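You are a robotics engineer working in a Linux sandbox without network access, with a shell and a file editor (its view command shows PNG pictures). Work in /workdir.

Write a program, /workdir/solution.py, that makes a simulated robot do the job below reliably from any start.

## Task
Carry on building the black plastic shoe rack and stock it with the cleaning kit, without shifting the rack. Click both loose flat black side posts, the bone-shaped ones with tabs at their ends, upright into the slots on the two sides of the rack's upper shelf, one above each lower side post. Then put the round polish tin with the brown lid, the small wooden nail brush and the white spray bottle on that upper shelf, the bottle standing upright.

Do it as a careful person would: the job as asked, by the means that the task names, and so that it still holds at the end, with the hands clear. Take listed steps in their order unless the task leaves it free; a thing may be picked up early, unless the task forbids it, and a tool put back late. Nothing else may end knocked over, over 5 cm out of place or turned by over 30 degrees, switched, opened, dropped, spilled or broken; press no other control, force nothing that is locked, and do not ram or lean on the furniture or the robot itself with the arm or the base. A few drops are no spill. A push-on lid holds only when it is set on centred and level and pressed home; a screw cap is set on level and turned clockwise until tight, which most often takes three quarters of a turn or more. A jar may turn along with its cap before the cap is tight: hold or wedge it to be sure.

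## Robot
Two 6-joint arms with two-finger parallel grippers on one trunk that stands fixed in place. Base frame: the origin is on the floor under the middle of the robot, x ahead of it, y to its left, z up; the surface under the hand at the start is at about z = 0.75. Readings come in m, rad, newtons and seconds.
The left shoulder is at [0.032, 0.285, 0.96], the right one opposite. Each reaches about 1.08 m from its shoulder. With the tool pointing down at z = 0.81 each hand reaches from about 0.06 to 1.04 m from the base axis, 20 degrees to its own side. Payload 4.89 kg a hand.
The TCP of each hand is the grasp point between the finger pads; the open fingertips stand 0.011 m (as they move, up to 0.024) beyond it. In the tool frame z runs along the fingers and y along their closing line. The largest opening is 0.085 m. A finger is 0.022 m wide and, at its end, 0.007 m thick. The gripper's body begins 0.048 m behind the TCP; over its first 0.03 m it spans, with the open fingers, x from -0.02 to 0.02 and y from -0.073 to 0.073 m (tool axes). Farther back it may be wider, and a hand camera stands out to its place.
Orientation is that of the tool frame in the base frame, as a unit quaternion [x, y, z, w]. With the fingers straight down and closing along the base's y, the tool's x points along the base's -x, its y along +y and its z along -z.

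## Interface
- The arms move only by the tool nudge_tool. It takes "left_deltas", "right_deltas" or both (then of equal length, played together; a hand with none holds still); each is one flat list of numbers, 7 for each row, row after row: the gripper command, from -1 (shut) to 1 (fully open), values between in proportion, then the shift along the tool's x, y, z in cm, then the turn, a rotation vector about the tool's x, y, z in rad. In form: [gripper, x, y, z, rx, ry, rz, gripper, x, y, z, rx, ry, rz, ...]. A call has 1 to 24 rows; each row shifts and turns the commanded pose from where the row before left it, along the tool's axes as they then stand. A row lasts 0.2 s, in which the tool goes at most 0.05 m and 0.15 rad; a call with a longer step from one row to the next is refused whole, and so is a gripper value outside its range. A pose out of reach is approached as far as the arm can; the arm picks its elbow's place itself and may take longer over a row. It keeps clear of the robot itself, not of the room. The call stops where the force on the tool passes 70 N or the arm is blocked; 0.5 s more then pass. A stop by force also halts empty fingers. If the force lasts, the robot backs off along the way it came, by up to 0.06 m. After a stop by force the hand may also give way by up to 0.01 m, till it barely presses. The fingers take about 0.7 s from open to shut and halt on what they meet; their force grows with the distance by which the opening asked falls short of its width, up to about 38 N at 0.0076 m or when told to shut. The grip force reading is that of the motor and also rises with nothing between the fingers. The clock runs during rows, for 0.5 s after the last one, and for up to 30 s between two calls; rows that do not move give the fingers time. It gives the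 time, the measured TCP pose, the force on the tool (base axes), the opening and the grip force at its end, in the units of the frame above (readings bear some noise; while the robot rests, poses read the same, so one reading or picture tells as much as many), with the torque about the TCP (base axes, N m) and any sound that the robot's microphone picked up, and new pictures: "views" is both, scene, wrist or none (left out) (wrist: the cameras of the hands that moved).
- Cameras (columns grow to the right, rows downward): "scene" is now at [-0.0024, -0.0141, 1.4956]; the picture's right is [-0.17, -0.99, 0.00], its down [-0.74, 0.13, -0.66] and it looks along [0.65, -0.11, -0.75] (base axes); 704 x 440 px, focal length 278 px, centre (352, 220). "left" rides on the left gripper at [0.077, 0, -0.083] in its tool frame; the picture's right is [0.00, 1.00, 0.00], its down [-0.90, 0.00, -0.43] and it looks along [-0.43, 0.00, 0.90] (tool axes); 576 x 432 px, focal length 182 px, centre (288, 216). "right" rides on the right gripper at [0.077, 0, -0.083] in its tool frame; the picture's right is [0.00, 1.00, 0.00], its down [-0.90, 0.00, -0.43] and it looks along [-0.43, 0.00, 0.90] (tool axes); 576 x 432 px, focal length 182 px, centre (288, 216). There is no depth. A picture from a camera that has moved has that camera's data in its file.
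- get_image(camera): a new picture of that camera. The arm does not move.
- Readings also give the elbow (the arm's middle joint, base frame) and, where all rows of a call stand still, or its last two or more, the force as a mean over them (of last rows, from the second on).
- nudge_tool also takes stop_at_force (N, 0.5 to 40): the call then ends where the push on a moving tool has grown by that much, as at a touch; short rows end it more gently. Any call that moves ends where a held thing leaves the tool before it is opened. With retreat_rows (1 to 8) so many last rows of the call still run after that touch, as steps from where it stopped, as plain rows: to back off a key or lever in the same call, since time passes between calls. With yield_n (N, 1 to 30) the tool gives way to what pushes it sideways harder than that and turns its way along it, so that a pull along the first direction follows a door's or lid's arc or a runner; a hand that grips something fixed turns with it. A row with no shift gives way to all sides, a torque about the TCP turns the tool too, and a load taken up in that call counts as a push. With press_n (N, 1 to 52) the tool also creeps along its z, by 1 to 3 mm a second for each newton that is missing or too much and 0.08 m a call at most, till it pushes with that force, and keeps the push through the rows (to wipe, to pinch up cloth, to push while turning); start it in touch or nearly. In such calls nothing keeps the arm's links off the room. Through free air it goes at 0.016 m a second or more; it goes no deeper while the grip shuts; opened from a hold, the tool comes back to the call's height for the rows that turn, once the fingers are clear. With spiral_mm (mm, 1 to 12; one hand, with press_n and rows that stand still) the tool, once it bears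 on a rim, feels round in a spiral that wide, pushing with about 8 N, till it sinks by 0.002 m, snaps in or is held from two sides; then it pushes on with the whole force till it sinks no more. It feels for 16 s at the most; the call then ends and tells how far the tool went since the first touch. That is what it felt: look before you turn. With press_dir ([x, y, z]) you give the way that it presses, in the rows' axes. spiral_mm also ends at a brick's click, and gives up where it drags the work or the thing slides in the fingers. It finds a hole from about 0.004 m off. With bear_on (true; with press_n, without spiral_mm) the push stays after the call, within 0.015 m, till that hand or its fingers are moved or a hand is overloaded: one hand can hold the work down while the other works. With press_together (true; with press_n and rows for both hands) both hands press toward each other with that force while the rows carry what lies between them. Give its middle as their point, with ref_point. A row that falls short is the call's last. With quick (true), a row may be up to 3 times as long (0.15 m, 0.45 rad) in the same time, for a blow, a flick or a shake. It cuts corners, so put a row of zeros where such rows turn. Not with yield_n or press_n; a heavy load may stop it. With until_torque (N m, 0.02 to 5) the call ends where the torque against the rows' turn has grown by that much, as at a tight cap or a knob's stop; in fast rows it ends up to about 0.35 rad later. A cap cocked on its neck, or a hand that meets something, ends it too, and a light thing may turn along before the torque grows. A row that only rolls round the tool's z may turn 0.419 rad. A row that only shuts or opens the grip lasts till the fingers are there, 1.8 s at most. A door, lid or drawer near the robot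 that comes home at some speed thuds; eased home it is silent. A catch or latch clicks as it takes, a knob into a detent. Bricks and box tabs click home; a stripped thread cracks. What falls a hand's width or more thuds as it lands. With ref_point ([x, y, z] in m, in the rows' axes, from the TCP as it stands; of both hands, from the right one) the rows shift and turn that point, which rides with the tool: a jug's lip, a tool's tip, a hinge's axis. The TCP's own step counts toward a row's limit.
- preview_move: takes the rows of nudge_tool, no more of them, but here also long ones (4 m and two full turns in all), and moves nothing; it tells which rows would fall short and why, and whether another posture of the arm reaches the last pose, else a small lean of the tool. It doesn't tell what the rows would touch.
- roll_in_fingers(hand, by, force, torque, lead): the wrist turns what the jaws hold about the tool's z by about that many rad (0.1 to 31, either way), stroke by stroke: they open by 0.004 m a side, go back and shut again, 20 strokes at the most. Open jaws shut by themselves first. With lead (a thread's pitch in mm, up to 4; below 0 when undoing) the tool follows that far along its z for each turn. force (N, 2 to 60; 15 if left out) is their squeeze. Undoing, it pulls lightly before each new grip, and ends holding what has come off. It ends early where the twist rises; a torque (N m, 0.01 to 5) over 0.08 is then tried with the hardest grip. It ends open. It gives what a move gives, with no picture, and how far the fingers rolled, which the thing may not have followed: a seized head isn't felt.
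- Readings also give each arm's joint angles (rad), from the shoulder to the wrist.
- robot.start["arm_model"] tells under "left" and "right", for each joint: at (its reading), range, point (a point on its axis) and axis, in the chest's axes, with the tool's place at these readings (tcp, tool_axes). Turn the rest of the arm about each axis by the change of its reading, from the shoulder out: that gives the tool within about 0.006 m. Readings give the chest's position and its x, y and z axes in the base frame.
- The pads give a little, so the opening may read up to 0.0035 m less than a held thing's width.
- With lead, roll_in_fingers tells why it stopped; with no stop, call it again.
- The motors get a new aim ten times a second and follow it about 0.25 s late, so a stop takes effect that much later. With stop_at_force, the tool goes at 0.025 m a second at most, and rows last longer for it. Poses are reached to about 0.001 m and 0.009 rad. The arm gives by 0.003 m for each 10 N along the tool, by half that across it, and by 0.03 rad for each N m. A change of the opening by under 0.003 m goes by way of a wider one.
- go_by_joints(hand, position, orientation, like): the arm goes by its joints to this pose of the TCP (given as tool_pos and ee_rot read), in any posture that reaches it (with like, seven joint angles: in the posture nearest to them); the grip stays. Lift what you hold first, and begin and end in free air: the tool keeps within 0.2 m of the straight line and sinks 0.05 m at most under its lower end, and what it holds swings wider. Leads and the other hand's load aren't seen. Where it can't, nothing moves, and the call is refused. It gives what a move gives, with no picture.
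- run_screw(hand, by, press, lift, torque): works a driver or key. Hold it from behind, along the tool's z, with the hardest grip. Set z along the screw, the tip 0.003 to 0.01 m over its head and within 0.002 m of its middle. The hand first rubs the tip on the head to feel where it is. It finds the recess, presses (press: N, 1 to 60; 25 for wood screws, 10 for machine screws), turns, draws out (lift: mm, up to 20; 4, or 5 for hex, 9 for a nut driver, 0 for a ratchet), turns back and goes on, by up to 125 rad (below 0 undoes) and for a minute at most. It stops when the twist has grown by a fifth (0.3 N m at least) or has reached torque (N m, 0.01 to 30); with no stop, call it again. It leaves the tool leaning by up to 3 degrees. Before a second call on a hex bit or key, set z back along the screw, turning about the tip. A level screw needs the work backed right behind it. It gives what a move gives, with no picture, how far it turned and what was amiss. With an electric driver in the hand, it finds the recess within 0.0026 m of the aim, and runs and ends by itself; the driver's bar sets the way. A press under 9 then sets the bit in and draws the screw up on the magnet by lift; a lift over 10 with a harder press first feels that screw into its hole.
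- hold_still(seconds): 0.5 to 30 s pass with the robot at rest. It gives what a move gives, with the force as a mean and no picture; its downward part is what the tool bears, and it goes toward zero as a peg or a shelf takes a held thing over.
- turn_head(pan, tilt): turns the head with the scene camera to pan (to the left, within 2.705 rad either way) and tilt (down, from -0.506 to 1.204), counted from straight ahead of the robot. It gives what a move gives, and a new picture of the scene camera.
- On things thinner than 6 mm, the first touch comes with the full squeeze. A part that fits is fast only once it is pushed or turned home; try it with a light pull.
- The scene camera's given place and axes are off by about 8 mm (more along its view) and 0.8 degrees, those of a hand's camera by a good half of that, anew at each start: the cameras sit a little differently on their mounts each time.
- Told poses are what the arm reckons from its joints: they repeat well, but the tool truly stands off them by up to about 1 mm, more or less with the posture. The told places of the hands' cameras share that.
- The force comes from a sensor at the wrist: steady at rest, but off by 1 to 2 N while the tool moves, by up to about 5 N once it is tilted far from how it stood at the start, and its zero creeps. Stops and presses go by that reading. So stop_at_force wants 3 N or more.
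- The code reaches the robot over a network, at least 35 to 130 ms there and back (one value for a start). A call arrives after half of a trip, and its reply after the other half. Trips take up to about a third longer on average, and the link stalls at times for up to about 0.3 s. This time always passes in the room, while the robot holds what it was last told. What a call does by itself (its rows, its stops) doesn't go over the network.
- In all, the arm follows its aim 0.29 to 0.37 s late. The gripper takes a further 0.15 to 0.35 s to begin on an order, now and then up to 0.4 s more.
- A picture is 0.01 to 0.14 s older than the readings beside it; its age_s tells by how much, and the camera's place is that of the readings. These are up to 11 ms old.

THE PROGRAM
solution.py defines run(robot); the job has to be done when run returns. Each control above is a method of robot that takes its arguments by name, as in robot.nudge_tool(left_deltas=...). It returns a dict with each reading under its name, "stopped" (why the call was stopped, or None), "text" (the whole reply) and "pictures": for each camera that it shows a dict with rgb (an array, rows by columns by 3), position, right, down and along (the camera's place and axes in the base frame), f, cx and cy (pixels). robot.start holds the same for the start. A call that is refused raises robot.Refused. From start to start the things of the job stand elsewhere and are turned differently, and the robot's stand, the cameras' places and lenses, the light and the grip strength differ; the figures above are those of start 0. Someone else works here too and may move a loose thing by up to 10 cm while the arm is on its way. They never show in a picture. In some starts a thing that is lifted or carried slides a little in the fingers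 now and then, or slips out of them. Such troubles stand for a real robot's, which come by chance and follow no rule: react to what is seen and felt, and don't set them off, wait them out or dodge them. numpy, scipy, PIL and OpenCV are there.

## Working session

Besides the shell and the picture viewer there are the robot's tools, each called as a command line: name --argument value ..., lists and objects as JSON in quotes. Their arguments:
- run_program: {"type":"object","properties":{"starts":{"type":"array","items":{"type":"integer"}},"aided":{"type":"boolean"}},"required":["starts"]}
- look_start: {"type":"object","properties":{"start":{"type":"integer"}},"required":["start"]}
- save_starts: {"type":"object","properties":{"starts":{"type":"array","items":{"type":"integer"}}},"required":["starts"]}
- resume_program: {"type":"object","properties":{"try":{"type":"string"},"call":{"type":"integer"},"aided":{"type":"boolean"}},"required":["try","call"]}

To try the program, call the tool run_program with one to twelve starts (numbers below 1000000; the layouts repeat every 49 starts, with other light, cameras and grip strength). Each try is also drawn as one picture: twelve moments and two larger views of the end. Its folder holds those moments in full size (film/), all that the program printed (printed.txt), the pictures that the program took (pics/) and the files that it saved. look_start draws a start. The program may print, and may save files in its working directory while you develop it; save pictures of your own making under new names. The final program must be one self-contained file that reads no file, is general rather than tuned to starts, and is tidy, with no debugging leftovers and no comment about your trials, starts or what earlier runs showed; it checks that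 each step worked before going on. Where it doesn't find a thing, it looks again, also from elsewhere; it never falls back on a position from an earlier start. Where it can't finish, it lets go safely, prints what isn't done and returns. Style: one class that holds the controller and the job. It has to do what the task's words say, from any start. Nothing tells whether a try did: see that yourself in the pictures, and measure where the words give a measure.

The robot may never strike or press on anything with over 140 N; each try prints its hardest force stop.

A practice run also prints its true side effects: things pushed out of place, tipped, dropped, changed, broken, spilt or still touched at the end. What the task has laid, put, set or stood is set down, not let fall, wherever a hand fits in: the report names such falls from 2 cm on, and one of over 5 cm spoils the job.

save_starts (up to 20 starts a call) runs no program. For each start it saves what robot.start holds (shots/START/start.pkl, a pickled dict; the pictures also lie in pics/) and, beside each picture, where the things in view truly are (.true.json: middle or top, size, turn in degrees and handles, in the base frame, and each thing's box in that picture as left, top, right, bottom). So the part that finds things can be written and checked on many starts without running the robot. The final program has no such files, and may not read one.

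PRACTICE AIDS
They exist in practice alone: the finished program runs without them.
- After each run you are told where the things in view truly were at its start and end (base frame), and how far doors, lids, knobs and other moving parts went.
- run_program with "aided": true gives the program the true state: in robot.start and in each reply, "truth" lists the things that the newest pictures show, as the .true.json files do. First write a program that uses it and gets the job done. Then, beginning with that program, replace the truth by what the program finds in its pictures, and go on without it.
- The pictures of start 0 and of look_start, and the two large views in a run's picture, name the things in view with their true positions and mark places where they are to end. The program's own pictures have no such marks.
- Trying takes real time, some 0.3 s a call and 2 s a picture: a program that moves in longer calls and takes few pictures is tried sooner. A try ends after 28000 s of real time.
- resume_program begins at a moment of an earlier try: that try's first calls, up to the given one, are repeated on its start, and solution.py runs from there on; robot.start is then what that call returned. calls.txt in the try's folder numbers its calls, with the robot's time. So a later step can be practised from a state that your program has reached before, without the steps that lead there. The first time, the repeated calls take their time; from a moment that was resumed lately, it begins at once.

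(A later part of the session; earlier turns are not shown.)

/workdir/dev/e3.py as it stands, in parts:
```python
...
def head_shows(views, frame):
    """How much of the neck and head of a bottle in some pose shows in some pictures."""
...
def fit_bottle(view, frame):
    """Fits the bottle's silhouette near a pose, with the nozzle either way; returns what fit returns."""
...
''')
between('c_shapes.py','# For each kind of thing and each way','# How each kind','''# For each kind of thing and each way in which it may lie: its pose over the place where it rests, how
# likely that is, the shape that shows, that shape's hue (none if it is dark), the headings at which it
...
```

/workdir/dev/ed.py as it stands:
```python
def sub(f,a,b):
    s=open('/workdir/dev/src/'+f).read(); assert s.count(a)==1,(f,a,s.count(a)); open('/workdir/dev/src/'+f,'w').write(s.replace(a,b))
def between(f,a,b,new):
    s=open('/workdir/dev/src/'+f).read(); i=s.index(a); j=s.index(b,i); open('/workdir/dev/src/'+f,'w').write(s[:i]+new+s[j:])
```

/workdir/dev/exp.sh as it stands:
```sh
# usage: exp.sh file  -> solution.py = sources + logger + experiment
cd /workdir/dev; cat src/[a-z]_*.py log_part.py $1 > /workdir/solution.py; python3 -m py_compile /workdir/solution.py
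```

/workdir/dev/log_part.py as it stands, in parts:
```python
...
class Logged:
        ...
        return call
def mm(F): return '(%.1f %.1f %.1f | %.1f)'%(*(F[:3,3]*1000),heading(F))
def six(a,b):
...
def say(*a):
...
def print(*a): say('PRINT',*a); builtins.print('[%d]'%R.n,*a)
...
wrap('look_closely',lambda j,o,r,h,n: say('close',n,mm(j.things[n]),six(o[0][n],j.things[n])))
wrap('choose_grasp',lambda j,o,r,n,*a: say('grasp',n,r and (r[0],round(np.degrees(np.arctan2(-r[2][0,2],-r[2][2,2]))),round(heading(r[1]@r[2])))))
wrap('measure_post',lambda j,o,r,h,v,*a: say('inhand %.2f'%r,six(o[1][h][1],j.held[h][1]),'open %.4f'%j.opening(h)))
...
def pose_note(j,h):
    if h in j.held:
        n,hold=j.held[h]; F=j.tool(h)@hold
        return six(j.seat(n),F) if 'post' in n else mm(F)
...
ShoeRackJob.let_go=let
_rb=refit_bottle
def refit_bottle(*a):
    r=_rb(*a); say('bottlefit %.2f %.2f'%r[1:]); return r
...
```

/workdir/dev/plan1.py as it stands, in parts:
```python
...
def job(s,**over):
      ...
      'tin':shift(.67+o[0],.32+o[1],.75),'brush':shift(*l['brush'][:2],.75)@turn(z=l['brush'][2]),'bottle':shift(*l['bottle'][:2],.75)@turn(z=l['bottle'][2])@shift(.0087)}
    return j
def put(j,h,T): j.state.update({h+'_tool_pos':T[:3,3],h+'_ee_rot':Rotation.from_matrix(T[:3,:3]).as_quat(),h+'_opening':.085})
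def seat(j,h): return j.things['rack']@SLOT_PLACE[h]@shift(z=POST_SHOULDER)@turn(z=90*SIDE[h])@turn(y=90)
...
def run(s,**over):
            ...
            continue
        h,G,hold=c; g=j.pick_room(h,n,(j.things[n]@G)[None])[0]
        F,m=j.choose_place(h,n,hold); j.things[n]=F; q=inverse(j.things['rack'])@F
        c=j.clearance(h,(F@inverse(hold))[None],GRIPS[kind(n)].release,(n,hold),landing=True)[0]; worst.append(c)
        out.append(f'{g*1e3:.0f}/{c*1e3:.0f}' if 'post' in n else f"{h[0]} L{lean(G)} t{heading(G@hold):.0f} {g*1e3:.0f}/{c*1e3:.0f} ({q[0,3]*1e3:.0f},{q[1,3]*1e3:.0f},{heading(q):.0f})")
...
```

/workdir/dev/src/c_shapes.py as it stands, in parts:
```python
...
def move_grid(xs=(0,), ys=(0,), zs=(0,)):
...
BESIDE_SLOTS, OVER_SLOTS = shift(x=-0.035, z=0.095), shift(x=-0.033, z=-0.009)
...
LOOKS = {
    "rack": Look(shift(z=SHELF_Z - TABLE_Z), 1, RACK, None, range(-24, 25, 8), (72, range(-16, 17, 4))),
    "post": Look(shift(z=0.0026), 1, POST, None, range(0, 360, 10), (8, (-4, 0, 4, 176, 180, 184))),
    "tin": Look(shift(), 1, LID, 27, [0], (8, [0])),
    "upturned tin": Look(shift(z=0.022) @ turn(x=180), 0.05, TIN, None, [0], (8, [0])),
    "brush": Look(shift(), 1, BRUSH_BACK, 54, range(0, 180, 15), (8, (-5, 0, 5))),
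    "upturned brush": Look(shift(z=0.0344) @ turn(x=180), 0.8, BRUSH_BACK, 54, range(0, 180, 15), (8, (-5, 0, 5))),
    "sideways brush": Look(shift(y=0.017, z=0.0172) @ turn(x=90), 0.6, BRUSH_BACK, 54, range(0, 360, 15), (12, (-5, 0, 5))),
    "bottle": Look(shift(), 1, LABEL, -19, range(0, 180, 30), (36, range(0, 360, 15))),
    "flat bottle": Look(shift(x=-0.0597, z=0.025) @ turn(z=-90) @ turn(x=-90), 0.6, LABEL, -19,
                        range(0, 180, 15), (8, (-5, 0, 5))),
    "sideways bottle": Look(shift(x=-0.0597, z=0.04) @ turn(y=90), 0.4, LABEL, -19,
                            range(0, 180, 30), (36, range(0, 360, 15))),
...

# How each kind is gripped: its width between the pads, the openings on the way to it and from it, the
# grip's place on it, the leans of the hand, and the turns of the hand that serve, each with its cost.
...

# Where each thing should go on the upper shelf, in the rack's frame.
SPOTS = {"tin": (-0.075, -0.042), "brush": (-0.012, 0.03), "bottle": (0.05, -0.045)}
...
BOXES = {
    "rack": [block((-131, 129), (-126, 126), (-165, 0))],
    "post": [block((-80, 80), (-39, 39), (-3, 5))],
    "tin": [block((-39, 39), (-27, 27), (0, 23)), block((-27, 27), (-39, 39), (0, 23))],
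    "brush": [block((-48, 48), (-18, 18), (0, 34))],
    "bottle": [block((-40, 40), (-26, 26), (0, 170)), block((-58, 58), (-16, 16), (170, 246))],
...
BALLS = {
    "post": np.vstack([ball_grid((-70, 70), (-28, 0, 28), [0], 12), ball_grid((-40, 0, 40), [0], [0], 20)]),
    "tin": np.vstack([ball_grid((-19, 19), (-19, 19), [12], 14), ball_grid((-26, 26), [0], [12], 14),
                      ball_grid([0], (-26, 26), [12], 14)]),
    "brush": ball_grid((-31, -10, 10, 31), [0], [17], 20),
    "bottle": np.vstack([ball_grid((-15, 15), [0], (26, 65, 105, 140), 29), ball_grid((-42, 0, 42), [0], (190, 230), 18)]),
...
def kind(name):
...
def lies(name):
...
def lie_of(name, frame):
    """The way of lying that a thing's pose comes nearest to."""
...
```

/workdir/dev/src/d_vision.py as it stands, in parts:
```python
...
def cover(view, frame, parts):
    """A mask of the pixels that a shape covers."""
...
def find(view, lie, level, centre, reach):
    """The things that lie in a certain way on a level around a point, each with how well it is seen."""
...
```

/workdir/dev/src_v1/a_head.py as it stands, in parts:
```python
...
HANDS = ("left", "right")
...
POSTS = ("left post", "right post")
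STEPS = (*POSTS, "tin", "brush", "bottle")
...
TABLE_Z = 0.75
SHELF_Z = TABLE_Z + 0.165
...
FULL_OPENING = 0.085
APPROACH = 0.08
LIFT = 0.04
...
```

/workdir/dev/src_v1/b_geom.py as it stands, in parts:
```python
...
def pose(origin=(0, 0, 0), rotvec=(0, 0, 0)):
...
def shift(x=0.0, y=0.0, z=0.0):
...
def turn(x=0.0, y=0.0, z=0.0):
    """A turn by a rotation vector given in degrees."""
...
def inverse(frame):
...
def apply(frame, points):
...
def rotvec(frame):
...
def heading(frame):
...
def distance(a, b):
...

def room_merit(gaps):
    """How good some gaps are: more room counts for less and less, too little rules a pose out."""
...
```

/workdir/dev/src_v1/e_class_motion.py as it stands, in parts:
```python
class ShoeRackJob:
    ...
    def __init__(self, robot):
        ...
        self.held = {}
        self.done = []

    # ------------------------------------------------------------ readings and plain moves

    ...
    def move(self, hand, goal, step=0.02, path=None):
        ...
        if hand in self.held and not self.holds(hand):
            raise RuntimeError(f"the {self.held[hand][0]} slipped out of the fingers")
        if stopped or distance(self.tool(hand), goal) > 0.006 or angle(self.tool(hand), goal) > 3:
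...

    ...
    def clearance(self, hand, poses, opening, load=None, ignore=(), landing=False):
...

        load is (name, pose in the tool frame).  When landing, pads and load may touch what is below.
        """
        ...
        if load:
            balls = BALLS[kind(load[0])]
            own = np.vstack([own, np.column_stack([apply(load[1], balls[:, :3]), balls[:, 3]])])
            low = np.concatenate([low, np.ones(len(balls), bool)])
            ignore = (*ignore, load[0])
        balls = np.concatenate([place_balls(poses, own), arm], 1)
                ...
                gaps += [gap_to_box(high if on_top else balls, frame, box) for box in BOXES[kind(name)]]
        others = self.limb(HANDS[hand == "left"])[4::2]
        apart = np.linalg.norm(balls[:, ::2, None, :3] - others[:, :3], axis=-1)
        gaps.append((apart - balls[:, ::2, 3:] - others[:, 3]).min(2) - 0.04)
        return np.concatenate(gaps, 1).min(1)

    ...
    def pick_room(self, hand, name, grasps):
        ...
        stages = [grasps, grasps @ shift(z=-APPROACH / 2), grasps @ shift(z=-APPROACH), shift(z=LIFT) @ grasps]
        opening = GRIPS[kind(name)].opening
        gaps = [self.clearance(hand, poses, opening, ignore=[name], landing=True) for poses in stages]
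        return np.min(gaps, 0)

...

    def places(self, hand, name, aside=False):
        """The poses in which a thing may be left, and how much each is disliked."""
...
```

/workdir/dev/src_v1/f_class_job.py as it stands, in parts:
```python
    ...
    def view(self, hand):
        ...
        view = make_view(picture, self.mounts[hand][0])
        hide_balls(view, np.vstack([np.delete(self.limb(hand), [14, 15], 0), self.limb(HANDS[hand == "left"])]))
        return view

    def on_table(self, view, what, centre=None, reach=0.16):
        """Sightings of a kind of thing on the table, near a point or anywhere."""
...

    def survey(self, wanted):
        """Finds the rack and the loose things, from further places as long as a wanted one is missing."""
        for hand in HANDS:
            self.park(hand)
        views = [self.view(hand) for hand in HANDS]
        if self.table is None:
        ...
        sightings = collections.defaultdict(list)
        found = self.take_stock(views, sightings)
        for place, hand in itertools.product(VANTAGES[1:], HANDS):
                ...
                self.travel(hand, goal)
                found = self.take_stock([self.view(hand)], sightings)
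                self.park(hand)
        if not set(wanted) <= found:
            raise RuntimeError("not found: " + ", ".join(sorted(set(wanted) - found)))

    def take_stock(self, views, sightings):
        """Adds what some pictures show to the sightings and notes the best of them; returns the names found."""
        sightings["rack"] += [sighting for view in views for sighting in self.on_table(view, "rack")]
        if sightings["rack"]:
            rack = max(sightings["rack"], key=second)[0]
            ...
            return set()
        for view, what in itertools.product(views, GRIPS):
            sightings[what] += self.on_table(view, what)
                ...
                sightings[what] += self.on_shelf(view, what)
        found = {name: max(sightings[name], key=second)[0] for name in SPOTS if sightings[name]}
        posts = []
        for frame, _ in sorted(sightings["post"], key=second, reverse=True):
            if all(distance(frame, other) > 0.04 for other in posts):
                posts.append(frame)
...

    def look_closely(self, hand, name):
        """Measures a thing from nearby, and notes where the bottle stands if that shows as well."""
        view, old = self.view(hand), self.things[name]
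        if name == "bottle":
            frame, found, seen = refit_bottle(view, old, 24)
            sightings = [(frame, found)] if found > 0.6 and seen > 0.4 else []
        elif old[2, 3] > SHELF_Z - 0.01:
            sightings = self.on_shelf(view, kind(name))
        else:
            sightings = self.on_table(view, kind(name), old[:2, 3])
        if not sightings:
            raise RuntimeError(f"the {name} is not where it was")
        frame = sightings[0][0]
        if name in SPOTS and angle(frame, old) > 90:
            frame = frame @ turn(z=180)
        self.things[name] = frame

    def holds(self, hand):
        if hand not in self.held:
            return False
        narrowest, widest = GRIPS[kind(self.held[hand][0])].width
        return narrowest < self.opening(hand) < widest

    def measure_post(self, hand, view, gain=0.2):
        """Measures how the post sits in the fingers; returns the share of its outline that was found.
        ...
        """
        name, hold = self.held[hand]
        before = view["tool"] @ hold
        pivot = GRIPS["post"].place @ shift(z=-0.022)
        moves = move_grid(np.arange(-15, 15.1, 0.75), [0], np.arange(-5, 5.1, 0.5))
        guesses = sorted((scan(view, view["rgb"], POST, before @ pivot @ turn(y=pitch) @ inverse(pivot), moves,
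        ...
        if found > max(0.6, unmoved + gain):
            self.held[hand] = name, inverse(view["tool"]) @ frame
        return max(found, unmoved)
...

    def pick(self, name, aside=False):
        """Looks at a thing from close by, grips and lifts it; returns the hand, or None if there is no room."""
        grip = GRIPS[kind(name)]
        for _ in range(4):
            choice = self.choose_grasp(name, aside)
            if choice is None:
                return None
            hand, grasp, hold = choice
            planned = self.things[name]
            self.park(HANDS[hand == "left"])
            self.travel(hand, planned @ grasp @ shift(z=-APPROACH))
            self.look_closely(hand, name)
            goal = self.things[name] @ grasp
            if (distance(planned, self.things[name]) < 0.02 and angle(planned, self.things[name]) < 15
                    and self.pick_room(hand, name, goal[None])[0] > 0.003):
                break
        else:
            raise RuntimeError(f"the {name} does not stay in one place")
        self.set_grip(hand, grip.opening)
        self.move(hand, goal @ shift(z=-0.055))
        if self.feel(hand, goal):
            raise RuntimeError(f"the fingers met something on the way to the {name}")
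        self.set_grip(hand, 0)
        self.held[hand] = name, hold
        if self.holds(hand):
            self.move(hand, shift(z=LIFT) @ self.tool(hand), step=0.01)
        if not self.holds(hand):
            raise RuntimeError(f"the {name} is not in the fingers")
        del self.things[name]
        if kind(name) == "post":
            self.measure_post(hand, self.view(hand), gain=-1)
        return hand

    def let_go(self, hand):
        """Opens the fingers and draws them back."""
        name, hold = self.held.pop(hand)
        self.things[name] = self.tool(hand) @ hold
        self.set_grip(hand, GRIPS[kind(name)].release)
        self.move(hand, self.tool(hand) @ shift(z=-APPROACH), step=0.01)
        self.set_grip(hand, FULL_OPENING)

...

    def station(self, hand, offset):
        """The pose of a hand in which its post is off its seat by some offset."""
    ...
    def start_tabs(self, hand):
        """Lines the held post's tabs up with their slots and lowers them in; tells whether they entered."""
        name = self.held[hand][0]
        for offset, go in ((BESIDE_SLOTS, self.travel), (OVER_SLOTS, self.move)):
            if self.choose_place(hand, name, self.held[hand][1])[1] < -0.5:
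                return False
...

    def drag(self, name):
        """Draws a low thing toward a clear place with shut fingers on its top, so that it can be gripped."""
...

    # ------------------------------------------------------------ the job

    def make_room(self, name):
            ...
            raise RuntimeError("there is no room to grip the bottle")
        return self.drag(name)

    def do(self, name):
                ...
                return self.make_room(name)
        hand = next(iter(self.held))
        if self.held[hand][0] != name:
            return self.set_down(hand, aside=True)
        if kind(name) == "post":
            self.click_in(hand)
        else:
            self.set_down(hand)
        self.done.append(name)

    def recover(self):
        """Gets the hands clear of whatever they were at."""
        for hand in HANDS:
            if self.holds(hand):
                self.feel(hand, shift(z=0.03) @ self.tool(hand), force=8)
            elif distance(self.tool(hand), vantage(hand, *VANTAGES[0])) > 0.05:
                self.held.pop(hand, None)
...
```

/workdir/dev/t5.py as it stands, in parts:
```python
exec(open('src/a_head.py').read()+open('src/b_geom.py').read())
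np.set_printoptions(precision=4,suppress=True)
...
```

```bash
cd /workdir/dev; cat > e4.py <<'E'
from ed import *
between('c_shapes.py','# How each kind is gripped','# Where each thing should go','''# How each is gripped: its width between the pads, the openings on the way to it and from it, the grip's
# sites over the place where it rests, the leans of the hand, and the turns of the hand that leave the
# thing sitting the same in the fingers, each with its cost.
Grip = collections.namedtuple("Grip", "width opening release sites leans turns")
ANY_TURN = dict.fromkeys(range(0, 360, 15), 0)
BRUSH_ENDS = [turn(z=half) @ shift(x=-0.036, z=0.029) for half in (0, 180)]
GRIPS = {
    "post": Grip((0.028, 0.052), 0.066, 0.06, [shift(x=0.015, z=0.0258)], [18], {0: 0}),
    "tin": Grip((0.068, 0.082), 0.085, 0.085, [shift(z=0.02)], (0, 12, 24, 33, -20, -35, -48), ANY_TURN),
    "upturned tin": Grip((0.064, 0.082), 0.085, 0.085, [shift(z=0.019)], (0, 12, -12), ANY_TURN),
    "brush": Grip((0.028, 0.042), 0.075, 0.055, [shift(z=0.029)], (0, 12, 24, 33, 42, -20, -35, -48),
                  {half + skew: abs(skew) / 1500 for half in (0, 180) for skew in (0, -12, 12, -24, 24, -35, 35)}),
    "upturned brush": Grip((0.028, 0.042), 0.066, 0.055, BRUSH_ENDS, (20, 32), {0: 0}),
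    "sideways brush": Grip((0.026, 0.042), 0.066, 0.055, BRUSH_ENDS, (20, 32), {0: 0}),
    "bottle": Grip((0.019, 0.031), 0.07, 0.07, [shift(z=0.237)], (0, 20, 32, 44, -20, -32, -44), {0: 0, 180: 0}),
    "flat bottle": Grip((0.073, 0.083), 0.085, 0.085, [shift(x=0.025, z=0.027)], [-30], {0: 0}),
    "sideways bottle": Grip((0.044, 0.055), 0.075, 0.075, [shift(x=0.025, z=0.057)], [-30], {0: 0}),
}
# The grasp with which the other hand takes over a thing that was picked up the wrong way round.
RELAYS = {"tin": turn(z=90) @ shift(z=0.02) @ pointing(), "brush": shift(x=-0.012, z=0.029) @ pointing(lean=20)}

# What a hand holds: the thing's name, its pose in the tool frame, and how it lay when it was gripped.
Load = collections.namedtuple("Load", "name hold lie")

''')
f='e_class_motion.py'
sub(f,'''        self.done = []
''','''        self.done = []
        self.upset = set()
''')
sub(f,'the {self.held[hand][0]} slipped','the {self.held[hand].name} slipped')
sub(f,'''        load is (name, pose in the tool frame).  When landing, pads and load may touch what is below.''','''        When landing, pads and load may touch what is below.''')
sub(f,'''            balls = BALLS[kind(load[0])]
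            own = np.vstack([own, np.column_stack([apply(load[1], balls[:, :3]), balls[:, 3]])])''','''            balls = BALLS[kind(load.name)]
            own = np.vstack([own, place_balls(load.hold[None], balls)[0]])''')
sub(f,'ignore = (*ignore, load[0])','ignore = (*ignore, load.name)')
sub(f,'''        others = self.limb(HANDS[hand == "left"])[4::2]
        apart = np.linalg.norm(balls[:, ::2, None, :3] - others[:, :3], axis=-1)
        gaps.append((apart - balls[:, ::2, 3:] - others[:, 3]).min(2) - 0.04)
''','''        gaps.append(gap_to_balls(balls[:, ::2], self.limb(OTHER[hand])[None, 4::2]) - 0.04)
''')
sub('b_geom.py','def room_merit','''def gap_to_balls(balls, others):
    """For some sets of balls, the distance from each ball to the nearest of a matching set of others."""
    apart = np.linalg.norm(balls[:, :, None, :3] - others[:, None, :, :3], axis=-1)
    return (apart - balls[:, :, None, 3] - others[:, None, :, 3]).min(2)


def room_merit''')
sub('a_head.py','POSTS =','OTHER = {"left": "right", "right": "left"}\nPOSTS =')
sub(f,'''        opening = GRIPS[kind(name)].opening
''','''        opening = GRIPS[lie_of(name, self.things[name])].opening
''')
s=open('src/'+f).read(); s=s[:s.index('    def places(')]+'''    def clear_sites(self, name):
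        """Clear places on the table for a thing, the best first, and how much each is disliked."""
        others = np.array([frame[:2, 3] for other, frame in self.things.items() if other != name])
        spare = np.linalg.norm(self.free[:, None] - others, axis=2).min(1)
        away = np.linalg.norm(self.free - self.things.get(name, self.things["rack"])[:2, 3], axis=1)
        costs = 0.03 * away - 0.3 * np.minimum(spare - 0.25, 0)
        best = np.argsort(costs)[:20]
        return np.array([shift(*place, TABLE_Z) for place in self.free[best]]), costs[best]

    def places(self, load, aside):
        """The poses in which a load may be left, and how much each is disliked."""
        name, turns = load.name, np.array([turn(z=yaw) for yaw in range(0, 360, 15)])
        if aside:
            sites, costs = self.clear_sites(name)
            sites, costs = (sites[:, None] @ turns).reshape(-1, 4, 4), np.repeat(costs, len(turns))
            return np.vstack([sites @ LOOKS[lie].rest for lie in (kind(name), load.lie)]), np.append(costs, costs + 0.1)
        if kind(name) == "post":
            return self.seat(name)[None], np.zeros(1)
        moves = move_grid(*[(0, -15, 15, -35, 35, -65, 65)] * 2)
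        frames = (shift(*SPOTS[name]) @ moves[:, None] @ turns).reshape(-1, 4, 4)
        corners = np.einsum("nij,kj->nki", frames[:, :2, :3], BOXES[name][0]) + frames[:, None, :2, 3]
        frames = frames[(np.abs(corners) < (0.12, 0.113)).all((1, 2))]
        return self.things["rack"] @ frames, 0.3 * np.linalg.norm(frames[:, :2, 3] - SPOTS[name], axis=1)

    def choose_place(self, hand, load, aside=False):
        """The best pose in which to leave a load, and its merit."""
        frames, costs = self.places(load, aside)
        tools, grip = frames @ inverse(load.hold), GRIPS[load.lie]
        if load.lie == "post" and not aside:
            carried = [frames @ stage @ inverse(load.hold) for stage in (np.eye(4), OVER_SLOTS, BESIDE_SLOTS)]
        else:
            carried = [tools, shift(z=LIFT) @ tools]
        gaps = [self.clearance(hand, poses, grip.width[1], load, landing=True) for poses in carried]
        gaps += [self.clearance(hand, tools @ shift(z=-back), grip.release, ignore=[load.name], landing=True)
                 for back in (0, APPROACH)]
        merits = room_merit(np.min(gaps, 0)) - costs
        return frames[merits.argmax()], merits.max()

    def choose_grasp(self, name, aside=False):
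        """The hand and the grasp, in the thing's frame, that leave most room, and the load that results."""
        lie = lie_of(name, self.things[name])
        grip, options = GRIPS[lie], []
        hands = [name.split()[0]] if lie == "post" else HANDS
        for hand, site, lean in itertools.product(hands, inverse(LOOKS[lie].rest) @ grip.sites, grip.leans):
            grasps = np.array([site @ pointing(yaw, lean) for yaw in grip.turns])
            load = Load(name, inverse(site @ pointing(0, lean)), lie)
            merits = room_merit(self.pick_room(hand, name, self.things[name] @ grasps)) - list(grip.turns.values())
            merit = merits.max() - abs(lean) / 8000
            if merit > -0.5:
                merit += self.choose_place(hand, load, aside or lie != kind(name))[1]
            options.append(((hand, grasps[merits.argmax()], load), merit))
        choice, merit = max(options, key=second)
        return choice if merit > -0.5 else None

    def choose_meeting(self, hand, grasp):
        """A pose in the air at which the other hand can take what a hand holds with a given grasp."""
        frames = np.tile(np.eye(4), (4000, 1, 1))
        frames[:, :3, :3] = Rotation.from_quat(self.random.normal(size=(len(frames), 4))).as_matrix()
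        frames[:, :3, 3] = self.random.uniform((0.45, -0.1, 1.0), (0.65, 0.1, 1.15), (len(frames), 3))
        tools = {hand: frames @ inverse(self.held[hand].hold), OTHER[hand]: frames @ grasp}
        gaps = [self.clearance(side, tools[side] @ shift(z=-back), FULL_OPENING) for side in HANDS for back in (0, APPROACH)]
        gaps.append(gap_to_balls(*[solve_arm(side, tools[side])[1] for side in HANDS]).min(1) - 0.08)
        turned = sum(np.linalg.norm(rotvec(inverse(self.tool(side)) @ tools[side]), axis=1) for side in HANDS)
        merits = room_merit(np.min(gaps, 0)) - turned / 2000
        if merits.max() < -0.5:
            raise RuntimeError("there is no room for the hands to meet")
        return frames[merits.argmax()]

    def choose_rake(self, name):
        """A hand, a pose with its shut fingers behind a thing, and a stroke that takes it toward a clear place."""
        frame, options = self.things[name], []
        place = frame @ inverse(LOOKS[lie_of(name, frame)].rest)
        way = (self.clear_sites(name)[0][0] - place)[:3, 3] * (1, 1, 0)
        tips = (place @ move_grid(*[range(-70, 71, 5)] * 2, [4]))[:, :3, 3]
        fingers = np.array([pointing(yaw, lean) @ shift(z=-fingertip(0)) for yaw in range(0, 360, 30) for lean in (0, 15, 30)])
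        for veer in (0, -30, 30):
            stroke = apply(turn(z=veer), 0.08 * way / np.linalg.norm(way))
            paths = np.insert(tips[:, None] + np.linspace(0, 0.5, 9)[:, None] * stroke + (0, 0, 0.01), 3, 0, axis=2)
            gaps = gap_to_box(paths, frame, BOXES[kind(name)][0])
            tools = np.array([pose(tip) @ fingers for tip in tips[(gaps[:, 0] > 0.012) & (gaps.min(1) < -0.004)]]).reshape(-1, 4, 4)
            for hand in HANDS:
                rooms = np.min([self.clearance(hand, tools, 0, landing=True),
                                self.clearance(hand, pose(stroke) @ tools, 0, ignore=[name], landing=True),
                                self.clearance(hand, tools @ shift(z=-APPROACH), FULL_OPENING)], 0)
                options.append(((hand, tools[rooms.argmax()], pose(stroke)), rooms.max()))
        choice, room = max(options, key=second)
        if room < 0.003:
            raise RuntimeError(f"there is no room to reach the {name}")
        return choice
'''
open('src/'+f,'w').write(s)

f='f_class_job.py'
sub(f,'''self.limb(HANDS[hand == "left"])]))''','''self.limb(OTHER[hand])]))''')
between(f,'    def on_table','    def survey','''    def sight(self, view, what, level, centre, reach):
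        """Sightings of a kind of thing, the best first; of one that may have fallen over, in any way of lying."""
        ways = lies(what) if what in self.upset and what not in self.done else [what]
        return sorted((s for lie in ways for s in find(view, lie, level, centre, reach)), key=second, reverse=True)

    def on_table(self, view, what, centre=None, reach=0.16):
        """Sightings on the table, near a point or anywhere."""
        if centre is None:
            centre, reach = self.table.mean(0), np.ptp(self.table, axis=0).max() / 2
        if what != "rack":
            view = dict(view, hidden=view["hidden"] | cover(view, self.things["rack"], BOXES["rack"]))
        return [(frame, quality) for frame, quality in self.sight(view, what, TABLE_Z, centre, reach)
                if np.all(frame[:2, 3] > self.table[0] - 0.01) and np.all(frame[:2, 3] < self.table[1] + 0.01)]

    def on_shelf(self, view, what):
        rack = self.things["rack"]
        return [(frame, quality) for frame, quality in self.sight(view, what, SHELF_Z, rack[:2, 3], 0.15)
                if np.abs(apply(inverse(rack), frame[:3, 3])[:2]).max() < 0.13]

''')
sub(f,'found = self.take_stock(views, sightings)','found = self.take_stock(views, views, sightings)')
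sub(f,'''                found = self.take_stock([self.view(hand)], sightings)
''','''                views.append(self.view(hand))
                found = self.take_stock(views[-1:], views, sightings)
''')
sub(f,'''        if not set(wanted) <= found:
            raise''','''        if not set(wanted) <= found:
            self.upset |= set(wanted) - found
            raise''')
between(f,'    def take_stock','        if sightings["rack"]:','''    def take_stock(self, fresh, views, sightings):
        """Adds what the fresh ones of some views show to the sightings and notes the best; returns the names found."""
        sightings["rack"] += [sighting for view in fresh for sighting in self.on_table(view, "rack")]
''')
sub(f,'for view, what in itertools.product(views, GRIPS):','for view, what in itertools.product(fresh, ("post", *SPOTS)):')
sub(f,'''        found = {name: max(sightings[name], key=second)[0] for name in SPOTS if sightings[name]}
''','''        found = {name: max(sightings[name], key=second)[0] for name in SPOTS if sightings[name]}
        if "bottle" in found:
            found["bottle"], _ = max(sightings["bottle"], key=lambda seen: seen[1] * head_shows(views, seen[0]) ** 6)
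''')
between(f,'    def look_closely','    def measure_post','''    def look_closely(self, hand, name):
        """Measures a thing from nearby."""
        view, old = self.view(hand), self.things[name]
        if name == "bottle":
            frame, found, seen = fit_bottle(view, old)
            sightings = [(frame, found)] if found > (0.6 if old[2, 2] > 0.9 else 0.45) and seen > 0.4 else []
        elif old[2, 3] > SHELF_Z - 0.01:
            sightings = self.on_shelf(view, kind(name))
        else:
            sightings = self.on_table(view, kind(name), old[:2, 3])
        if not sightings:
            raise RuntimeError(f"the {name} is not where it was")
        frame = sightings[0][0]
        if name in SPOTS and abs(frame[2, 2]) > 0.9 and angle(frame, old) > 90:
            frame = frame @ turn(z=180)
        self.things[name] = frame

    def holds(self, hand):
        if hand not in self.held:
            return False
        narrowest, widest = GRIPS[self.held[hand].lie].width
        return narrowest < self.opening(hand) < widest

''')
sub(f,'''        name, hold = self.held[hand]
        before = view["tool"] @ hold
        pivot = GRIPS["post"].place @ shift(z=-0.022)
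''','''        before = view["tool"] @ self.held[hand].hold
        pivot = GRIPS["post"].sites[0] @ shift(z=-0.0246)
''')
sub(f,'''self.held[hand] = name, inverse(view["tool"]) @ frame''','''self.held[hand] = self.held[hand]._replace(hold=inverse(view["tool"]) @ frame)''')
sub(f,'''        name, hold = self.held[hand]
        view = dict(view''','''        name, hold, _ = self.held[hand]
        view = dict(view''')
between(f,'    def pick(','    def station','''    def pick(self, name, aside=False):
        """Looks at a thing from close by, grips and lifts it; returns the hand, or None if there is no room."""
        for _ in range(4):
            choice = self.choose_grasp(name, aside)
            if choice is None:
                return None
            hand, grasp, load = choice
            planned = self.things[name]
            self.park(OTHER[hand])
            self.travel(hand, planned @ grasp @ shift(z=-APPROACH))
            self.look_closely(hand, name)
            goal = self.things[name] @ grasp
            if (distance(planned, self.things[name]) < 0.02 and angle(planned, self.things[name]) < 15
                    and self.pick_room(hand, name, goal[None])[0] > 0.003):
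                break
        else:
            raise RuntimeError(f"the {name} does not stay in one place")
        self.take(hand, goal, load)
        self.move(hand, shift(z=LIFT) @ self.tool(hand), step=0.01)
        del self.things[name]
        if load.lie == "post":
            self.measure_post(hand, self.view(hand), gain=-1)
        return hand

    def take(self, hand, goal, load):
        """Feels the last of the way to a grasp and shuts the fingers there."""
        self.upset.add(load.name)
        self.set_grip(hand, GRIPS[load.lie].opening)
        self.move(hand, goal @ shift(z=-0.055))
        if self.feel(hand, goal):
            raise RuntimeError(f"the fingers met something on the way to the {load.name}")
        self.set_grip(hand, 0)
        self.held[hand] = load
        if not self.holds(hand):
            raise RuntimeError(f"the {load.name} is not in the fingers")

    def let_go(self, hand):
        """Opens the fingers and draws them back."""
        load = self.held.pop(hand)
        self.things[load.name] = self.tool(hand) @ load.hold
        self.set_grip(hand, GRIPS[load.lie].release)
        self.move(hand, self.tool(hand) @ shift(z=-APPROACH), step=0.01)
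        self.set_grip(hand, FULL_OPENING)

    def pass_over(self, hand):
        """Gives a thing that was picked up the wrong way round to the other hand; returns that hand."""
        name, hold, _ = self.held[hand]
        grasp = max((turn(z=half) @ RELAYS[name] for half in (0, 180)), key=lambda g: distance(g, inverse(hold)))
        for side in HANDS:
            self.park(side)
        self.travel(hand, self.choose_meeting(hand, grasp) @ inverse(hold))
        goal = self.tool(hand) @ hold @ grasp
        self.travel(OTHER[hand], goal @ shift(z=-APPROACH))
        self.take(OTHER[hand], goal, Load(name, inverse(grasp), name))
        self.let_go(hand)
        self.park(hand)
        return OTHER[hand]

    def set_down(self, hand, aside=False):
        """Lowers what a hand holds till the shelf, or a clear part of the table, bears it."""
        name, hold, _ = self.held[hand]
        place, merit = self.choose_place(hand, self.held[hand], aside)
        if merit < -0.5:
            raise RuntimeError(f"there is no room to set the {name} down")
        goal = place @ inverse(hold)
        self.travel(hand, shift(z=LIFT) @ goal)
        for _ in range(3):
            touched = self.feel(hand, shift(z=-0.012) @ goal, force=3, step=0.002)
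            if not touched or not self.holds(hand):
                raise RuntimeError(f"the {name} did not come to rest")
            if self.tool(hand)[2, 3] < goal[2, 3] + 0.004:
                break
        self.let_go(hand)
        self.things[name] = place

''')
sub(f,'''        name, hold = self.held[hand]
        return self.seat''','''        name, hold, _ = self.held[hand]
        return self.seat''')
sub(f,'''        name = self.held[hand][0]
        for offset''','''        for offset''')
sub(f,'self.choose_place(hand, name, self.held[hand][1])[1]','self.choose_place(hand, self.held[hand])[1]')
sub(f,'name = self.held[hand][0]','name = self.held[hand].name')
between(f,'    def drag','    # ------------------------------------------------------------ the job','''    def rake(self, name):
        """Draws a low thing into the open with shut fingers behind it."""
        planned = self.things[name]
        hand, goal, stroke = self.choose_rake(name)
        self.park(OTHER[hand])
        self.travel(hand, goal @ shift(z=-APPROACH))
        self.look_closely(hand, name)
        if distance(planned, self.things[name]) < 0.015 and angle(planned, self.things[name]) < 15:
            goal = self.things[name] @ inverse(planned) @ goal
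            self.set_grip(hand, 0)
            self.move(hand, goal @ shift(z=-0.055))
            if not self.feel(hand, goal):
                self.feel(hand, stroke @ goal, force=8)
            self.move(hand, self.tool(hand) @ shift(z=-APPROACH))
            self.set_grip(hand, FULL_OPENING)

''')
sub(f,'return self.drag(name)','return self.rake(name)')
between(f,'''        hand = next(iter(self.held))''','    def recover','''        hand = next(iter(self.held))
        if self.held[hand].lie != name == self.held[hand].name and name in RELAYS:
            hand = self.pass_over(hand)
        if self.held[hand].name != name or self.held[hand].lie != kind(name):
            return self.set_down(hand, aside=True)
        if kind(name) == "post":
            self.click_in(hand)
        else:
            self.set_down(hand)
            self.look_closely(hand, name)
            if lie_of(name, self.things[name]) != name:
                raise RuntimeError(f"the {name} has fallen over")
        self.done.append(name)

''')
sub(f,'''        for hand in HANDS:
            if self.holds(hand):
                self.feel''','''        for hand in sorted(HANDS, key=self.holds):
            if self.holds(hand):
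                self.feel''')
s=open('log_part.py').read()
s=s.replace("round(np.degrees(np.arctan2(-r[2][0,2],-r[2][2,2]))),round(heading(r[1]@r[2])))","r[2].lie,round(np.degrees(np.arccos(-(j.things[n]@r[1])[2,2]))),round(heading(r[1]@r[2].hold)))")
s=s.replace("n,hold=j.held[h]","n,hold,_=j.held[h]").replace("_rb=refit_bottle\ndef refit_bottle","_rb=fit_bottle\ndef fit_bottle")
s=s.replace("def mm(F): return '(%.1f %.1f %.1f | %.1f)'%(*(F[:3,3]*1000),heading(F))","def mm(F): return '(%.1f %.1f %.1f | %.1f%s)'%(*(F[:3,3]*1000),heading(F),'' if F[2,2]>.99 else ' up %.2f %.2f %.2f'%tuple(F[2,:3]))")
open('log_part.py','w').write(s)
s=open('plan1.py').read()
s=s.replace("h,G,hold=c;","h,G,load=c; hold=load.hold;").replace("j.choose_place(h,n,hold)","j.choose_place(h,load)").replace("(n,hold),landing","load,landing")
s=s.replace("    return j\n","    g=np.stack(np.meshgrid(np.arange(.45,.95,.04),np.arange(-.4,.32,.04)),-1).reshape(-1,2)+o\n    j.free=np.array([p for p in g if all(np.linalg.norm(p-F[:2,3])>(.24 if n=='rack' else .15) for n,F in j.things.items() if 'post' not in n)])\n    return j\n")
open('plan1.py','w').write(s)
E
python3 e4.py; cat > t37.py <<'E'
from plan1 import *
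print(run(0)); print(run(48))
j=job(48)
for n in POSTS: j.things[n]=j.seat(n)
j.things['tin']=j.things['rack']@shift(*SPOTS['tin'])
t=time.time(); h,T,st=j.choose_rake('brush'); print(h,j.things['brush'][:3,3],heading(j.things['brush']),apply(T,[0,0,fingertip(0)]),T[:3,2],T[:3,1],st[:3,3],j.clearance(h,T[None],0,landing=True),j.table,time.time()-t)
for lie in ('upturned brush','sideways brush','upturned tin','flat bottle','sideways bottle'):
  for p in ((.65,.15,20),(.5,-.1,100),(.85,.33,-130)):
    j=job(0); n=kind(lie)
    for m in POSTS: j.things[m]=j.seat(m)
    for m in ('tin','brush')[:('tin','brush','bottle').index(n)]: j.things[m]=j.things['rack']@shift(*SPOTS[m])
    j.things[n]=shift(*p[:2],.75)@turn(z=p[2])@LOOKS[lie].rest; t=time.time()
    c=j.choose_grasp(n)
    if not c: print(lie,p,None); continue
    h,G,load=c; j.held[h]=load; T=j.things.pop(n)@G
    if n=='bottle':
        F,m=j.choose_place(h,load,True); E=F@inverse(load.hold)
        print(lie,h,F[:3,3],F[2,2].round(2),round(m,3),E[:3,2],j.route(h,shift(z=LIFT)@T,shift(z=LIFT)@E,.08,load) is not None,'%.1fs'%(time.time()-t))
    else:
        g=max((turn(z=half) @ RELAYS[n] for half in (0, 180)), key=lambda g: distance(g, inverse(load.hold)))
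        F=j.choose_meeting(h,g); A,B=F@inverse(load.hold),F@g
        gap=gap_to_balls(place_balls(A[None],hand_balls(.055 if n=='brush' else .085)),place_balls(B[None],hand_balls(GRIPS[n].opening))).min()
        r1=j.route(h,j.tool(h),A,.036,load); put(j,h,A); r2=j.route(OTHER[h],j.tool(OTHER[h]),B@shift(z=-.08),.085)
        print(lie,h,F[:3,3],A[:3,2],B[:3,2],'gap %.3f'%gap,r1 is not None,r2 is not None,'%.1fs'%(time.time()-t))
E
python3 t37.py
```

```text
(['38/27', '38/45', 'l L12 t0 38/35 (-75,-42,-60)', 'l L33 t0 28/19 (3,30,-0)', 'r L20 t0 106/26 (50,-45,15)'], [np.float64(0.026830503892829836), np.float64(0.04472493151930032), np.float64(0.03474551732809571), np.float64(0.018575), np.float64(0.025803664641025712)])
(['38/27', '19/47', 'l L12 t0 38/35 (-75,-42,-60)', 'FAIL brush', 'r L20 t0 101/42 (50,-45,60)'], [np.float64(0.026999412281484943), np.float64(0.04696022436835252), np.float64(0.03474551732809568), -1, np.float64(0.04232424697434259)])Traceback (most recent call last):
  File "/workdir/dev/t37.py", line 6, in <module>
    t=time.time(); h,T,st=j.choose_rake('brush'); print(h,j.things['brush'][:3,3],heading(j.things['brush']),apply(T,[0,0,fingertip(0)]),T[:3,2],T[:3,1],st[:3,3],j.clearance(h,T[None],0,landing=True),j.table,time.time()-t)
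                          ~~~~~~~~~~~~~^^^^^^^^^
  File "sol", line 851, in choose_rake
RuntimeError: there is no room to reach the brush
```

```bash
cd /workdir/dev; cat > t38.py <<'E'
from plan1 import *
j=job(48)
for n in POSTS: j.things[n]=j.seat(n)
j.things['tin']=j.things['rack']@shift(*SPOTS['tin'])
name='brush'; frame=j.things[name]; print(frame[:3,3],heading(frame),j.table,j.clear_sites(name)[0][0][:3,3])
tips = (frame @ move_grid(*[range(-80, 81, 4)] * 2, [4]))[:, :3, 3]
for op in (0,.085):
  O=[(yaw,lean,roll) for yaw in range(0, 360, 15) for lean in (0, 15, 30) for roll in (0,)]
  fingers=np.array([pointing(*o) @ shift(y=s*(op/2+.0035*(op>0)),z=-fingertip(op)) for o in O for s in (1,-1)])
  for a in range(180,300,15):
    stroke=.08*np.array([np.cos(np.radians(a)),np.sin(np.radians(a)),0])
    paths = np.insert(tips[:, None] + np.linspace(0, 0.6, 9)[:, None] * stroke + (0, 0, 0.01), 3, 0, axis=2)
    gaps = gap_to_box(paths, frame, BOXES[name][0])
    T=tips[(gaps[:, 0] > 0.012) & (gaps.min(1) < -0.002)]
    tools = np.array([pose(tip) @ fingers for tip in T]).reshape(-1, 4, 4)
    R=np.array([j.clearance('left', tools, op, landing=True),j.clearance('left', tools, op, ignore=[name],landing=True),
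                                j.clearance('left', pose(stroke) @ tools, op, ignore=[name], landing=True),
                                j.clearance('left', tools @ shift(z=-APPROACH), FULL_OPENING)])
    b=R.min(0).argmax(); print(op,a,len(T),R[:,b]*1e3,T[b//len(fingers)],O[b%len(fingers)//2])
E
python3 t38.py
```

```text
[0.971 0.282 0.75 ] -80.0 [[ 0.29 -0.8 ]
 [ 0.99  0.42]] [0.8  0.28 0.75]
0 180 188 [-4.442 -4.442 32.364 16.264] [1.    0.328 0.754] (0, 15, 0)
0 195 185 [-3.053 -3.053 32.364 17.653] [0.998 0.336 0.754] (0, 15, 0)
0 210 194 [ 1.192  1.412 32.364  5.766] [0.988 0.346 0.754] (330, 15, 0)
0 225 166 [ 7.435  7.435 32.364  6.512] [0.982 0.357 0.754] (330, 15, 0)
0 240 137 [ 8.994 24.455 32.364  9.321] [0.97  0.359 0.754] (345, 15, 0)
0 255 94 [ 9.441 16.712 32.364  9.512] [0.962 0.354 0.754] (330, 15, 0)
0 270 55 [10.548 18.796 32.364 11.355] [0.951 0.352 0.754] (330, 15, 0)
0 285 54 [14.869 32.364 32.364 14.284] [0.938 0.353 0.754] (345, 15, 0)
0.085 180 188 [-0.66  -0.128  8.325 13.787] [1.    0.328 0.754] (15, 15, 0)
0.085 195 185 [-0.66   0.446 21.152  5.936] [0.998 0.336 0.754] (15, 15, 0)
0.085 210 194 [ 3.911  3.911 32.364 18.552] [0.988 0.346 0.754] (315, 15, 0)
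0.085 225 166 [10.623 13.179 32.364 16.847] [0.979 0.352 0.754] (315, 15, 0)
0.085 240 137 [18.114 26.388 28.748 41.813] [0.97  0.359 0.754] (330, 15, 0)
0.085 255 94 [22.114 29.889 28.946 39.266] [0.961 0.361 0.754] (330, 15, 0)
0.085 270 55 [22.114 29.882 29.232 39.96 ] [0.957 0.361 0.754] (330, 15, 0)
0.085 285 54 [22.368 29.849 29.31  43.429] [0.937 0.357 0.754] (330, 15, 0)
```

```bash
cd /workdir/dev; cat > e5.py <<'E'
from ed import *
f='e_class_motion.py'
s=open('src/'+f).read(); s=s[:s.index('    def choose_rake(')]+'''    def choose_rake(self, name):
        """A hand, its pose with one fingertip behind a thing, and a stroke that takes that toward a clear place."""
        frame, options = self.things[name], []
        place = frame @ inverse(LOOKS[lie_of(name, frame)].rest)
        way = (self.clear_sites(name)[0][0] - place)[:3, 3] * (1, 1, 0)
        tips = (place @ move_grid(*[range(-80, 81, 5)] * 2, [5]))[:, :3, 3]
        fingers = np.array([pointing(yaw, lean) @ shift(y=side, z=-fingertip(FULL_OPENING))
                            for yaw in range(0, 360, 15) for lean in (0, 15) for side in (0.046, -0.046)])
        for veer, hand in itertools.product((0, -25, 25, -50, 50), HANDS):
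            stroke = apply(turn(z=veer), 0.09 * way / np.linalg.norm(way))
            paths = np.insert(tips[:, None] + np.linspace(0, 0.5, 9)[:, None] * stroke + (0, 0, 0.01), 3, 0, axis=2)
            gaps = gap_to_box(paths, frame, BOXES[kind(name)][0])
            tools = np.vstack([pose(tip) @ fingers for tip in tips[(gaps[:, 0] > 0.012) & (gaps.min(1) < -0.004)]])
            rooms = np.min([self.clearance(hand, tools, FULL_OPENING, landing=True),
                            self.clearance(hand, pose(stroke) @ tools, FULL_OPENING, ignore=[name], landing=True),
                            self.clearance(hand, tools @ shift(z=-APPROACH), FULL_OPENING)], 0)
            options.append(((hand, tools[rooms.argmax()], pose(stroke)), room_merit(rooms.max()) - abs(veer) / 3000))
        choice, merit = max(options, key=second)
        if merit < -0.5:
            raise RuntimeError(f"there is no room to reach the {name}")
        return choice
'''
open('src/'+f,'w').write(s)
f='f_class_job.py'
sub(f,'with shut fingers behind it','with a fingertip')
sub(f,'''            self.set_grip(hand, 0)
            self.move(hand, goal @ shift(z=-0.055))
            if not self.feel(hand, goal):
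                self.feel(hand, stroke @ goal, force=8)
            self.move(hand, self.tool(hand) @ shift(z=-APPROACH))
            self.set_grip(hand, FULL_OPENING)
''','''            if not self.feel(hand, goal):
                self.feel(hand, stroke @ goal, force=8)
            self.move(hand, self.tool(hand) @ shift(z=-APPROACH))
''')
E
python3 e5.py; sed -i 's/apply(T,\[0,0,fingertip(0)\])/T[:3,3]/; s/T\[None\],0,landing/T[None],.085,landing/' t37.py; python3 t37.py
```

```text
(['38/27', '38/45', 'l L12 t0 38/35 (-75,-42,-60)', 'l L33 t0 28/19 (3,30,-0)', 'r L20 t0 106/26 (50,-45,15)'], [np.float64(0.026830503892829836), np.float64(0.04472493151930032), np.float64(0.03474551732809571), np.float64(0.018575), np.float64(0.025803664641025712)])
(['38/27', '19/47', 'l L12 t0 38/35 (-75,-42,-60)', 'FAIL brush', 'r L20 t0 101/42 (50,-45,60)'], [np.float64(0.026999412281484943), np.float64(0.04696022436835252), np.float64(0.03474551732809568), -1, np.float64(0.04232424697434259)])
left [0.971 0.282 0.75 ] -80.0 [0.949 0.325 0.766] [ 0.183 -0.183 -0.966] [0.707 0.707 0.   ] [-0.057 -0.07   0.   ] [0.009] [[ 0.29 -0.8 ]
 [ 0.99  0.42]] 13.734329223632812
upturned brush left [0.53  0.086 1.091] [-0.665 -0.547  0.509] [ 0.665  0.547 -0.509] gap 0.023 True True 3.3s
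upturned brush (0.5, -0.1, 100) None
upturned brush left [0.5   0.047 1.13 ] [-0.633 -0.575  0.518] [ 0.633  0.575 -0.518] gap 0.023 True True 2.7s
sideways brush left [0.468 0.076 1.034] [-0.694 -0.459 -0.554] [ 0.466  0.462 -0.755] gap 0.034 True True 3.1s
sideways brush (0.5, -0.1, 100) None
sideways brush left [ 0.502 -0.089  1.104] [ 0.543 -0.695 -0.472] [-0.334  0.464 -0.82 ] gap 0.034 True True 2.6s
upturned tin left [0.545 0.09  1.087] [-0.702 -0.605  0.376] [ 0.702  0.605 -0.376] gap 0.044 True True 3.6s
upturned tin (0.5, -0.1, 100) None
upturned tin left [0.545 0.09  1.087] [-0.702 -0.605  0.376] [ 0.702  0.605 -0.376] gap 0.044 True True 2.9s
flat bottle left [ 0.53 -0.28  0.75] 1.0 -0.014 [ 0.75   0.433 -0.5  ] True 1.2s
flat bottle right [ 0.53 -0.28  0.75] 1.0 -0.014 [-0.     0.866 -0.5  ] True 1.4s
flat bottle left [ 0.53 -0.28  0.75] 1.0 -0.014 [ 0.75   0.433 -0.5  ] True 1.3s
sideways bottle left [ 0.53 -0.28  0.75] 1.0 -0.014 [ 0.75   0.433 -0.5  ] True 1.2s
sideways bottle right [ 0.53 -0.28  0.75] 1.0 -0.014 [ 0.433  0.75  -0.5  ] True 1.5s
sideways bottle left [ 0.53 -0.28  0.75] 1.0 -0.014 [ 0.75   0.433 -0.5  ] True 1.4s
```

```bash
cd /workdir/dev; cat > x4.py <<'E'
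TRIES=12
_sd=ShoeRackJob.set_down; DROPS=collections.Counter(); FELL=set()
def sd(j,h,aside=False):
    name,hold,lie=j.held[h]
    if lie!=kind(name): FELL.add(name)
    if aside or name in FELL or DROPS[name]>=(2 if name=='tin' else 3) or name not in WHICH: return _sd(j,h,aside)
    DROPS[name]+=1; rng=RNG
    for k in range(300):
        site=j.clear_sites(name)[0][rng.integers(10)]
        tilt={'bottle':rng.uniform(25,50),'brush':rng.uniform(55,110),'tin':rng.uniform(95,130)}[name]
        axis=turn(y=tilt) if name=='tin' or (name=='bottle' and rng.random()<.4) else turn(x=tilt*rng.choice([-1,1]))
        if name=='bottle': axis=turn(x=rng.uniform(20,30)*rng.choice([-1,1])) if rng.random()<.6 else turn(y=rng.uniform(28,40)*rng.choice([-1,1]))
        F=site@shift(z=rng.uniform(.05,.1) if name=='bottle' else rng.uniform(.12,.22))@turn(z=rng.uniform(0,360))@axis
        G=F@inverse(hold)
        if j.clearance(h,G[None],.085,j.held[h])[0]>.02 and j.route(h,j.tool(h),G,j.opening(h),j.held[h]): break
    j.travel(h,G); j.set_grip(h,.085); say('DROP',name,mm(F)); j.held.pop(h); j.move(h,j.tool(h)@shift(z=-.05))
    raise RuntimeError('emulated slip')
ShoeRackJob.set_down=sd
_po=ShoeRackJob.pass_over
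def po(j,h):
    FELL.add(j.held[h].name); say('pass over',j.held[h].lie,'open %.4f'%j.opening(h)); r=_po(j,h); say('passed open %.4f'%j.opening(r)); return r
ShoeRackJob.pass_over=po
WHICH=('brush','bottle','tin')
def run(robot):
    global R,RNG
    R=Logged(robot); j=ShoeRackJob(R); RNG=np.random.default_rng(int(abs(robot.start['left_tool_pos'][0]*1e4+robot.start['right_tool_pos'][1]*1e5)))
    try:
        j.survey(['rack',*STEPS]); j.done+=POSTS; j.run()
    finally:
        pickle.dump((R.log,{k:v for k,v in robot.start.items() if k!='pictures'}),open('log.pkl','wb'))
E
sh exp.sh x4.py
```

```text
(no output)
```

run_program --starts '[48,1]'

```text
start 48: the program ran to its end; ended at 691 s after 226 calls; force stops 0; side effects: none; picture: runs/021_start48/film.png
truly, at the start (base frame, m): middle rack shelf middle [0.792, -0.127, 0.906], turned -88.0 degrees; brown shoe polish tin middle [0.62, 0.32, 0.76], turned -90.0 degrees; middle rack shelf top [0.792, -0.127, 0.915], turned -88.0 degrees; nail brush middle [0.971, 0.282, 0.767], turned -80.0 degrees; shoe cleaner spray bottle middle [0.523, -0.202, 0.872], turned 2.0 degrees; spray trigger middle [0.497, -0.203, 0.948], turned to -0.0 degrees (shut 0.0, open 20.0)
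truly, at the end (base frame, m): middle rack shelf middle [0.791, -0.127, 0.906], turned -88.0 degrees; brown shoe polish tin middle [0.72, -0.172, 0.925], turned 124.0 degrees; middle rack shelf top [0.791, -0.127, 0.915], turned -88.0 degrees; nail brush middle [0.779, -0.081, 0.932], turned 122.0 degrees; shoe cleaner spray bottle middle [0.837, -0.174, 1.037], turned 32.0 degrees; spray trigger middle [0.815, -0.188, 1.113], turned to -0.0 degrees (shut 0.0, open 20.0); brown polish lid middle [0.72, -0.172, 0.934], turned 124.0 degrees; loose side post middle [0.437, -0.365, 0.754], turned 110.0 degrees
truly, parts that move: spray trigger turns from 0 (shut) to 20 (open) degrees: -0 at the start, -0 to -0 on the way, -0 at the end
[13] there is no free path for the left hand
[18] emulated slip
[69] emulated slip
[79] the brush is not where it was
[118] the brush has fallen over
[165] emulated slip
[180] the bottle slipped out of the fingers
[185] there is no room to grip the bottle
[189] the bottle is not where it was
[226] both posts are clicked in and the kit is on the shelf

start 1: the program ran to its end; ended at 571 s after 198 calls; force stops 0; side effects: spray tipped; picture: runs/021_start1/film.png
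truly, at the start (base frame, m): middle rack shelf middle [0.842, -0.077, 0.906], turned -88.0 degrees; brown shoe polish tin middle [0.67, 0.37, 0.76], turned -90.0 degrees; middle rack shelf top [0.842, -0.077, 0.915], turned -88.0 degrees; nail brush middle [0.93, 0.25, 0.767], turned -147.0 degrees; shoe cleaner spray bottle middle [0.483, 0.018, 0.872], turned 45.0 degrees; spray trigger middle [0.464, -0.001, 0.948], turned to -0.0 degrees (shut 0.0, open 20.0); lower side post middle [0.791, -0.2, 0.832], turned -88.0 degrees
truly, at the end (base frame, m): middle rack shelf middle [0.841, -0.077, 0.906], turned -88.0 degrees; brown shoe polish tin middle [0.766, -0.125, 0.925], turned -88.0 degrees; middle rack shelf top [0.841, -0.077, 0.915], turned -88.0 degrees; nail brush middle [0.827, -0.036, 0.932], turned -58.0 degrees; shoe cleaner spray bottle middle [0.964, -0.25, 0.846], turned -41.0 degrees; loose side post middle [0.487, -0.315, 0.754], turned 110.0 degrees
truly, parts that move: spray trigger turns from 0 (shut) to 20 (open) degrees: -0 at the start, -0 to -0 on the way, -0 at the end
[13] there is no free path for the left hand
[14] there is no free path for the left hand
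[39] emulated slip
[53] the bottle slipped out of the fingers
[87] the brush has fallen over
[151] emulated slip
[164] the bottle slipped out of the fingers
[177] the bottle slipped out of the fingers
[182] there is no room to grip the bottle
[184] there is no room to grip the bottle
[186] there is no room to grip the bottle
[188] there is no room to grip the bottle
[190] there is no room to grip the bottle
[192] there is no room to grip the bottle
[194] there is no room to grip the bottle
[196] there is no room to grip the bottle
[198] there is no room to grip the bottle
[198] not done: bottle
```

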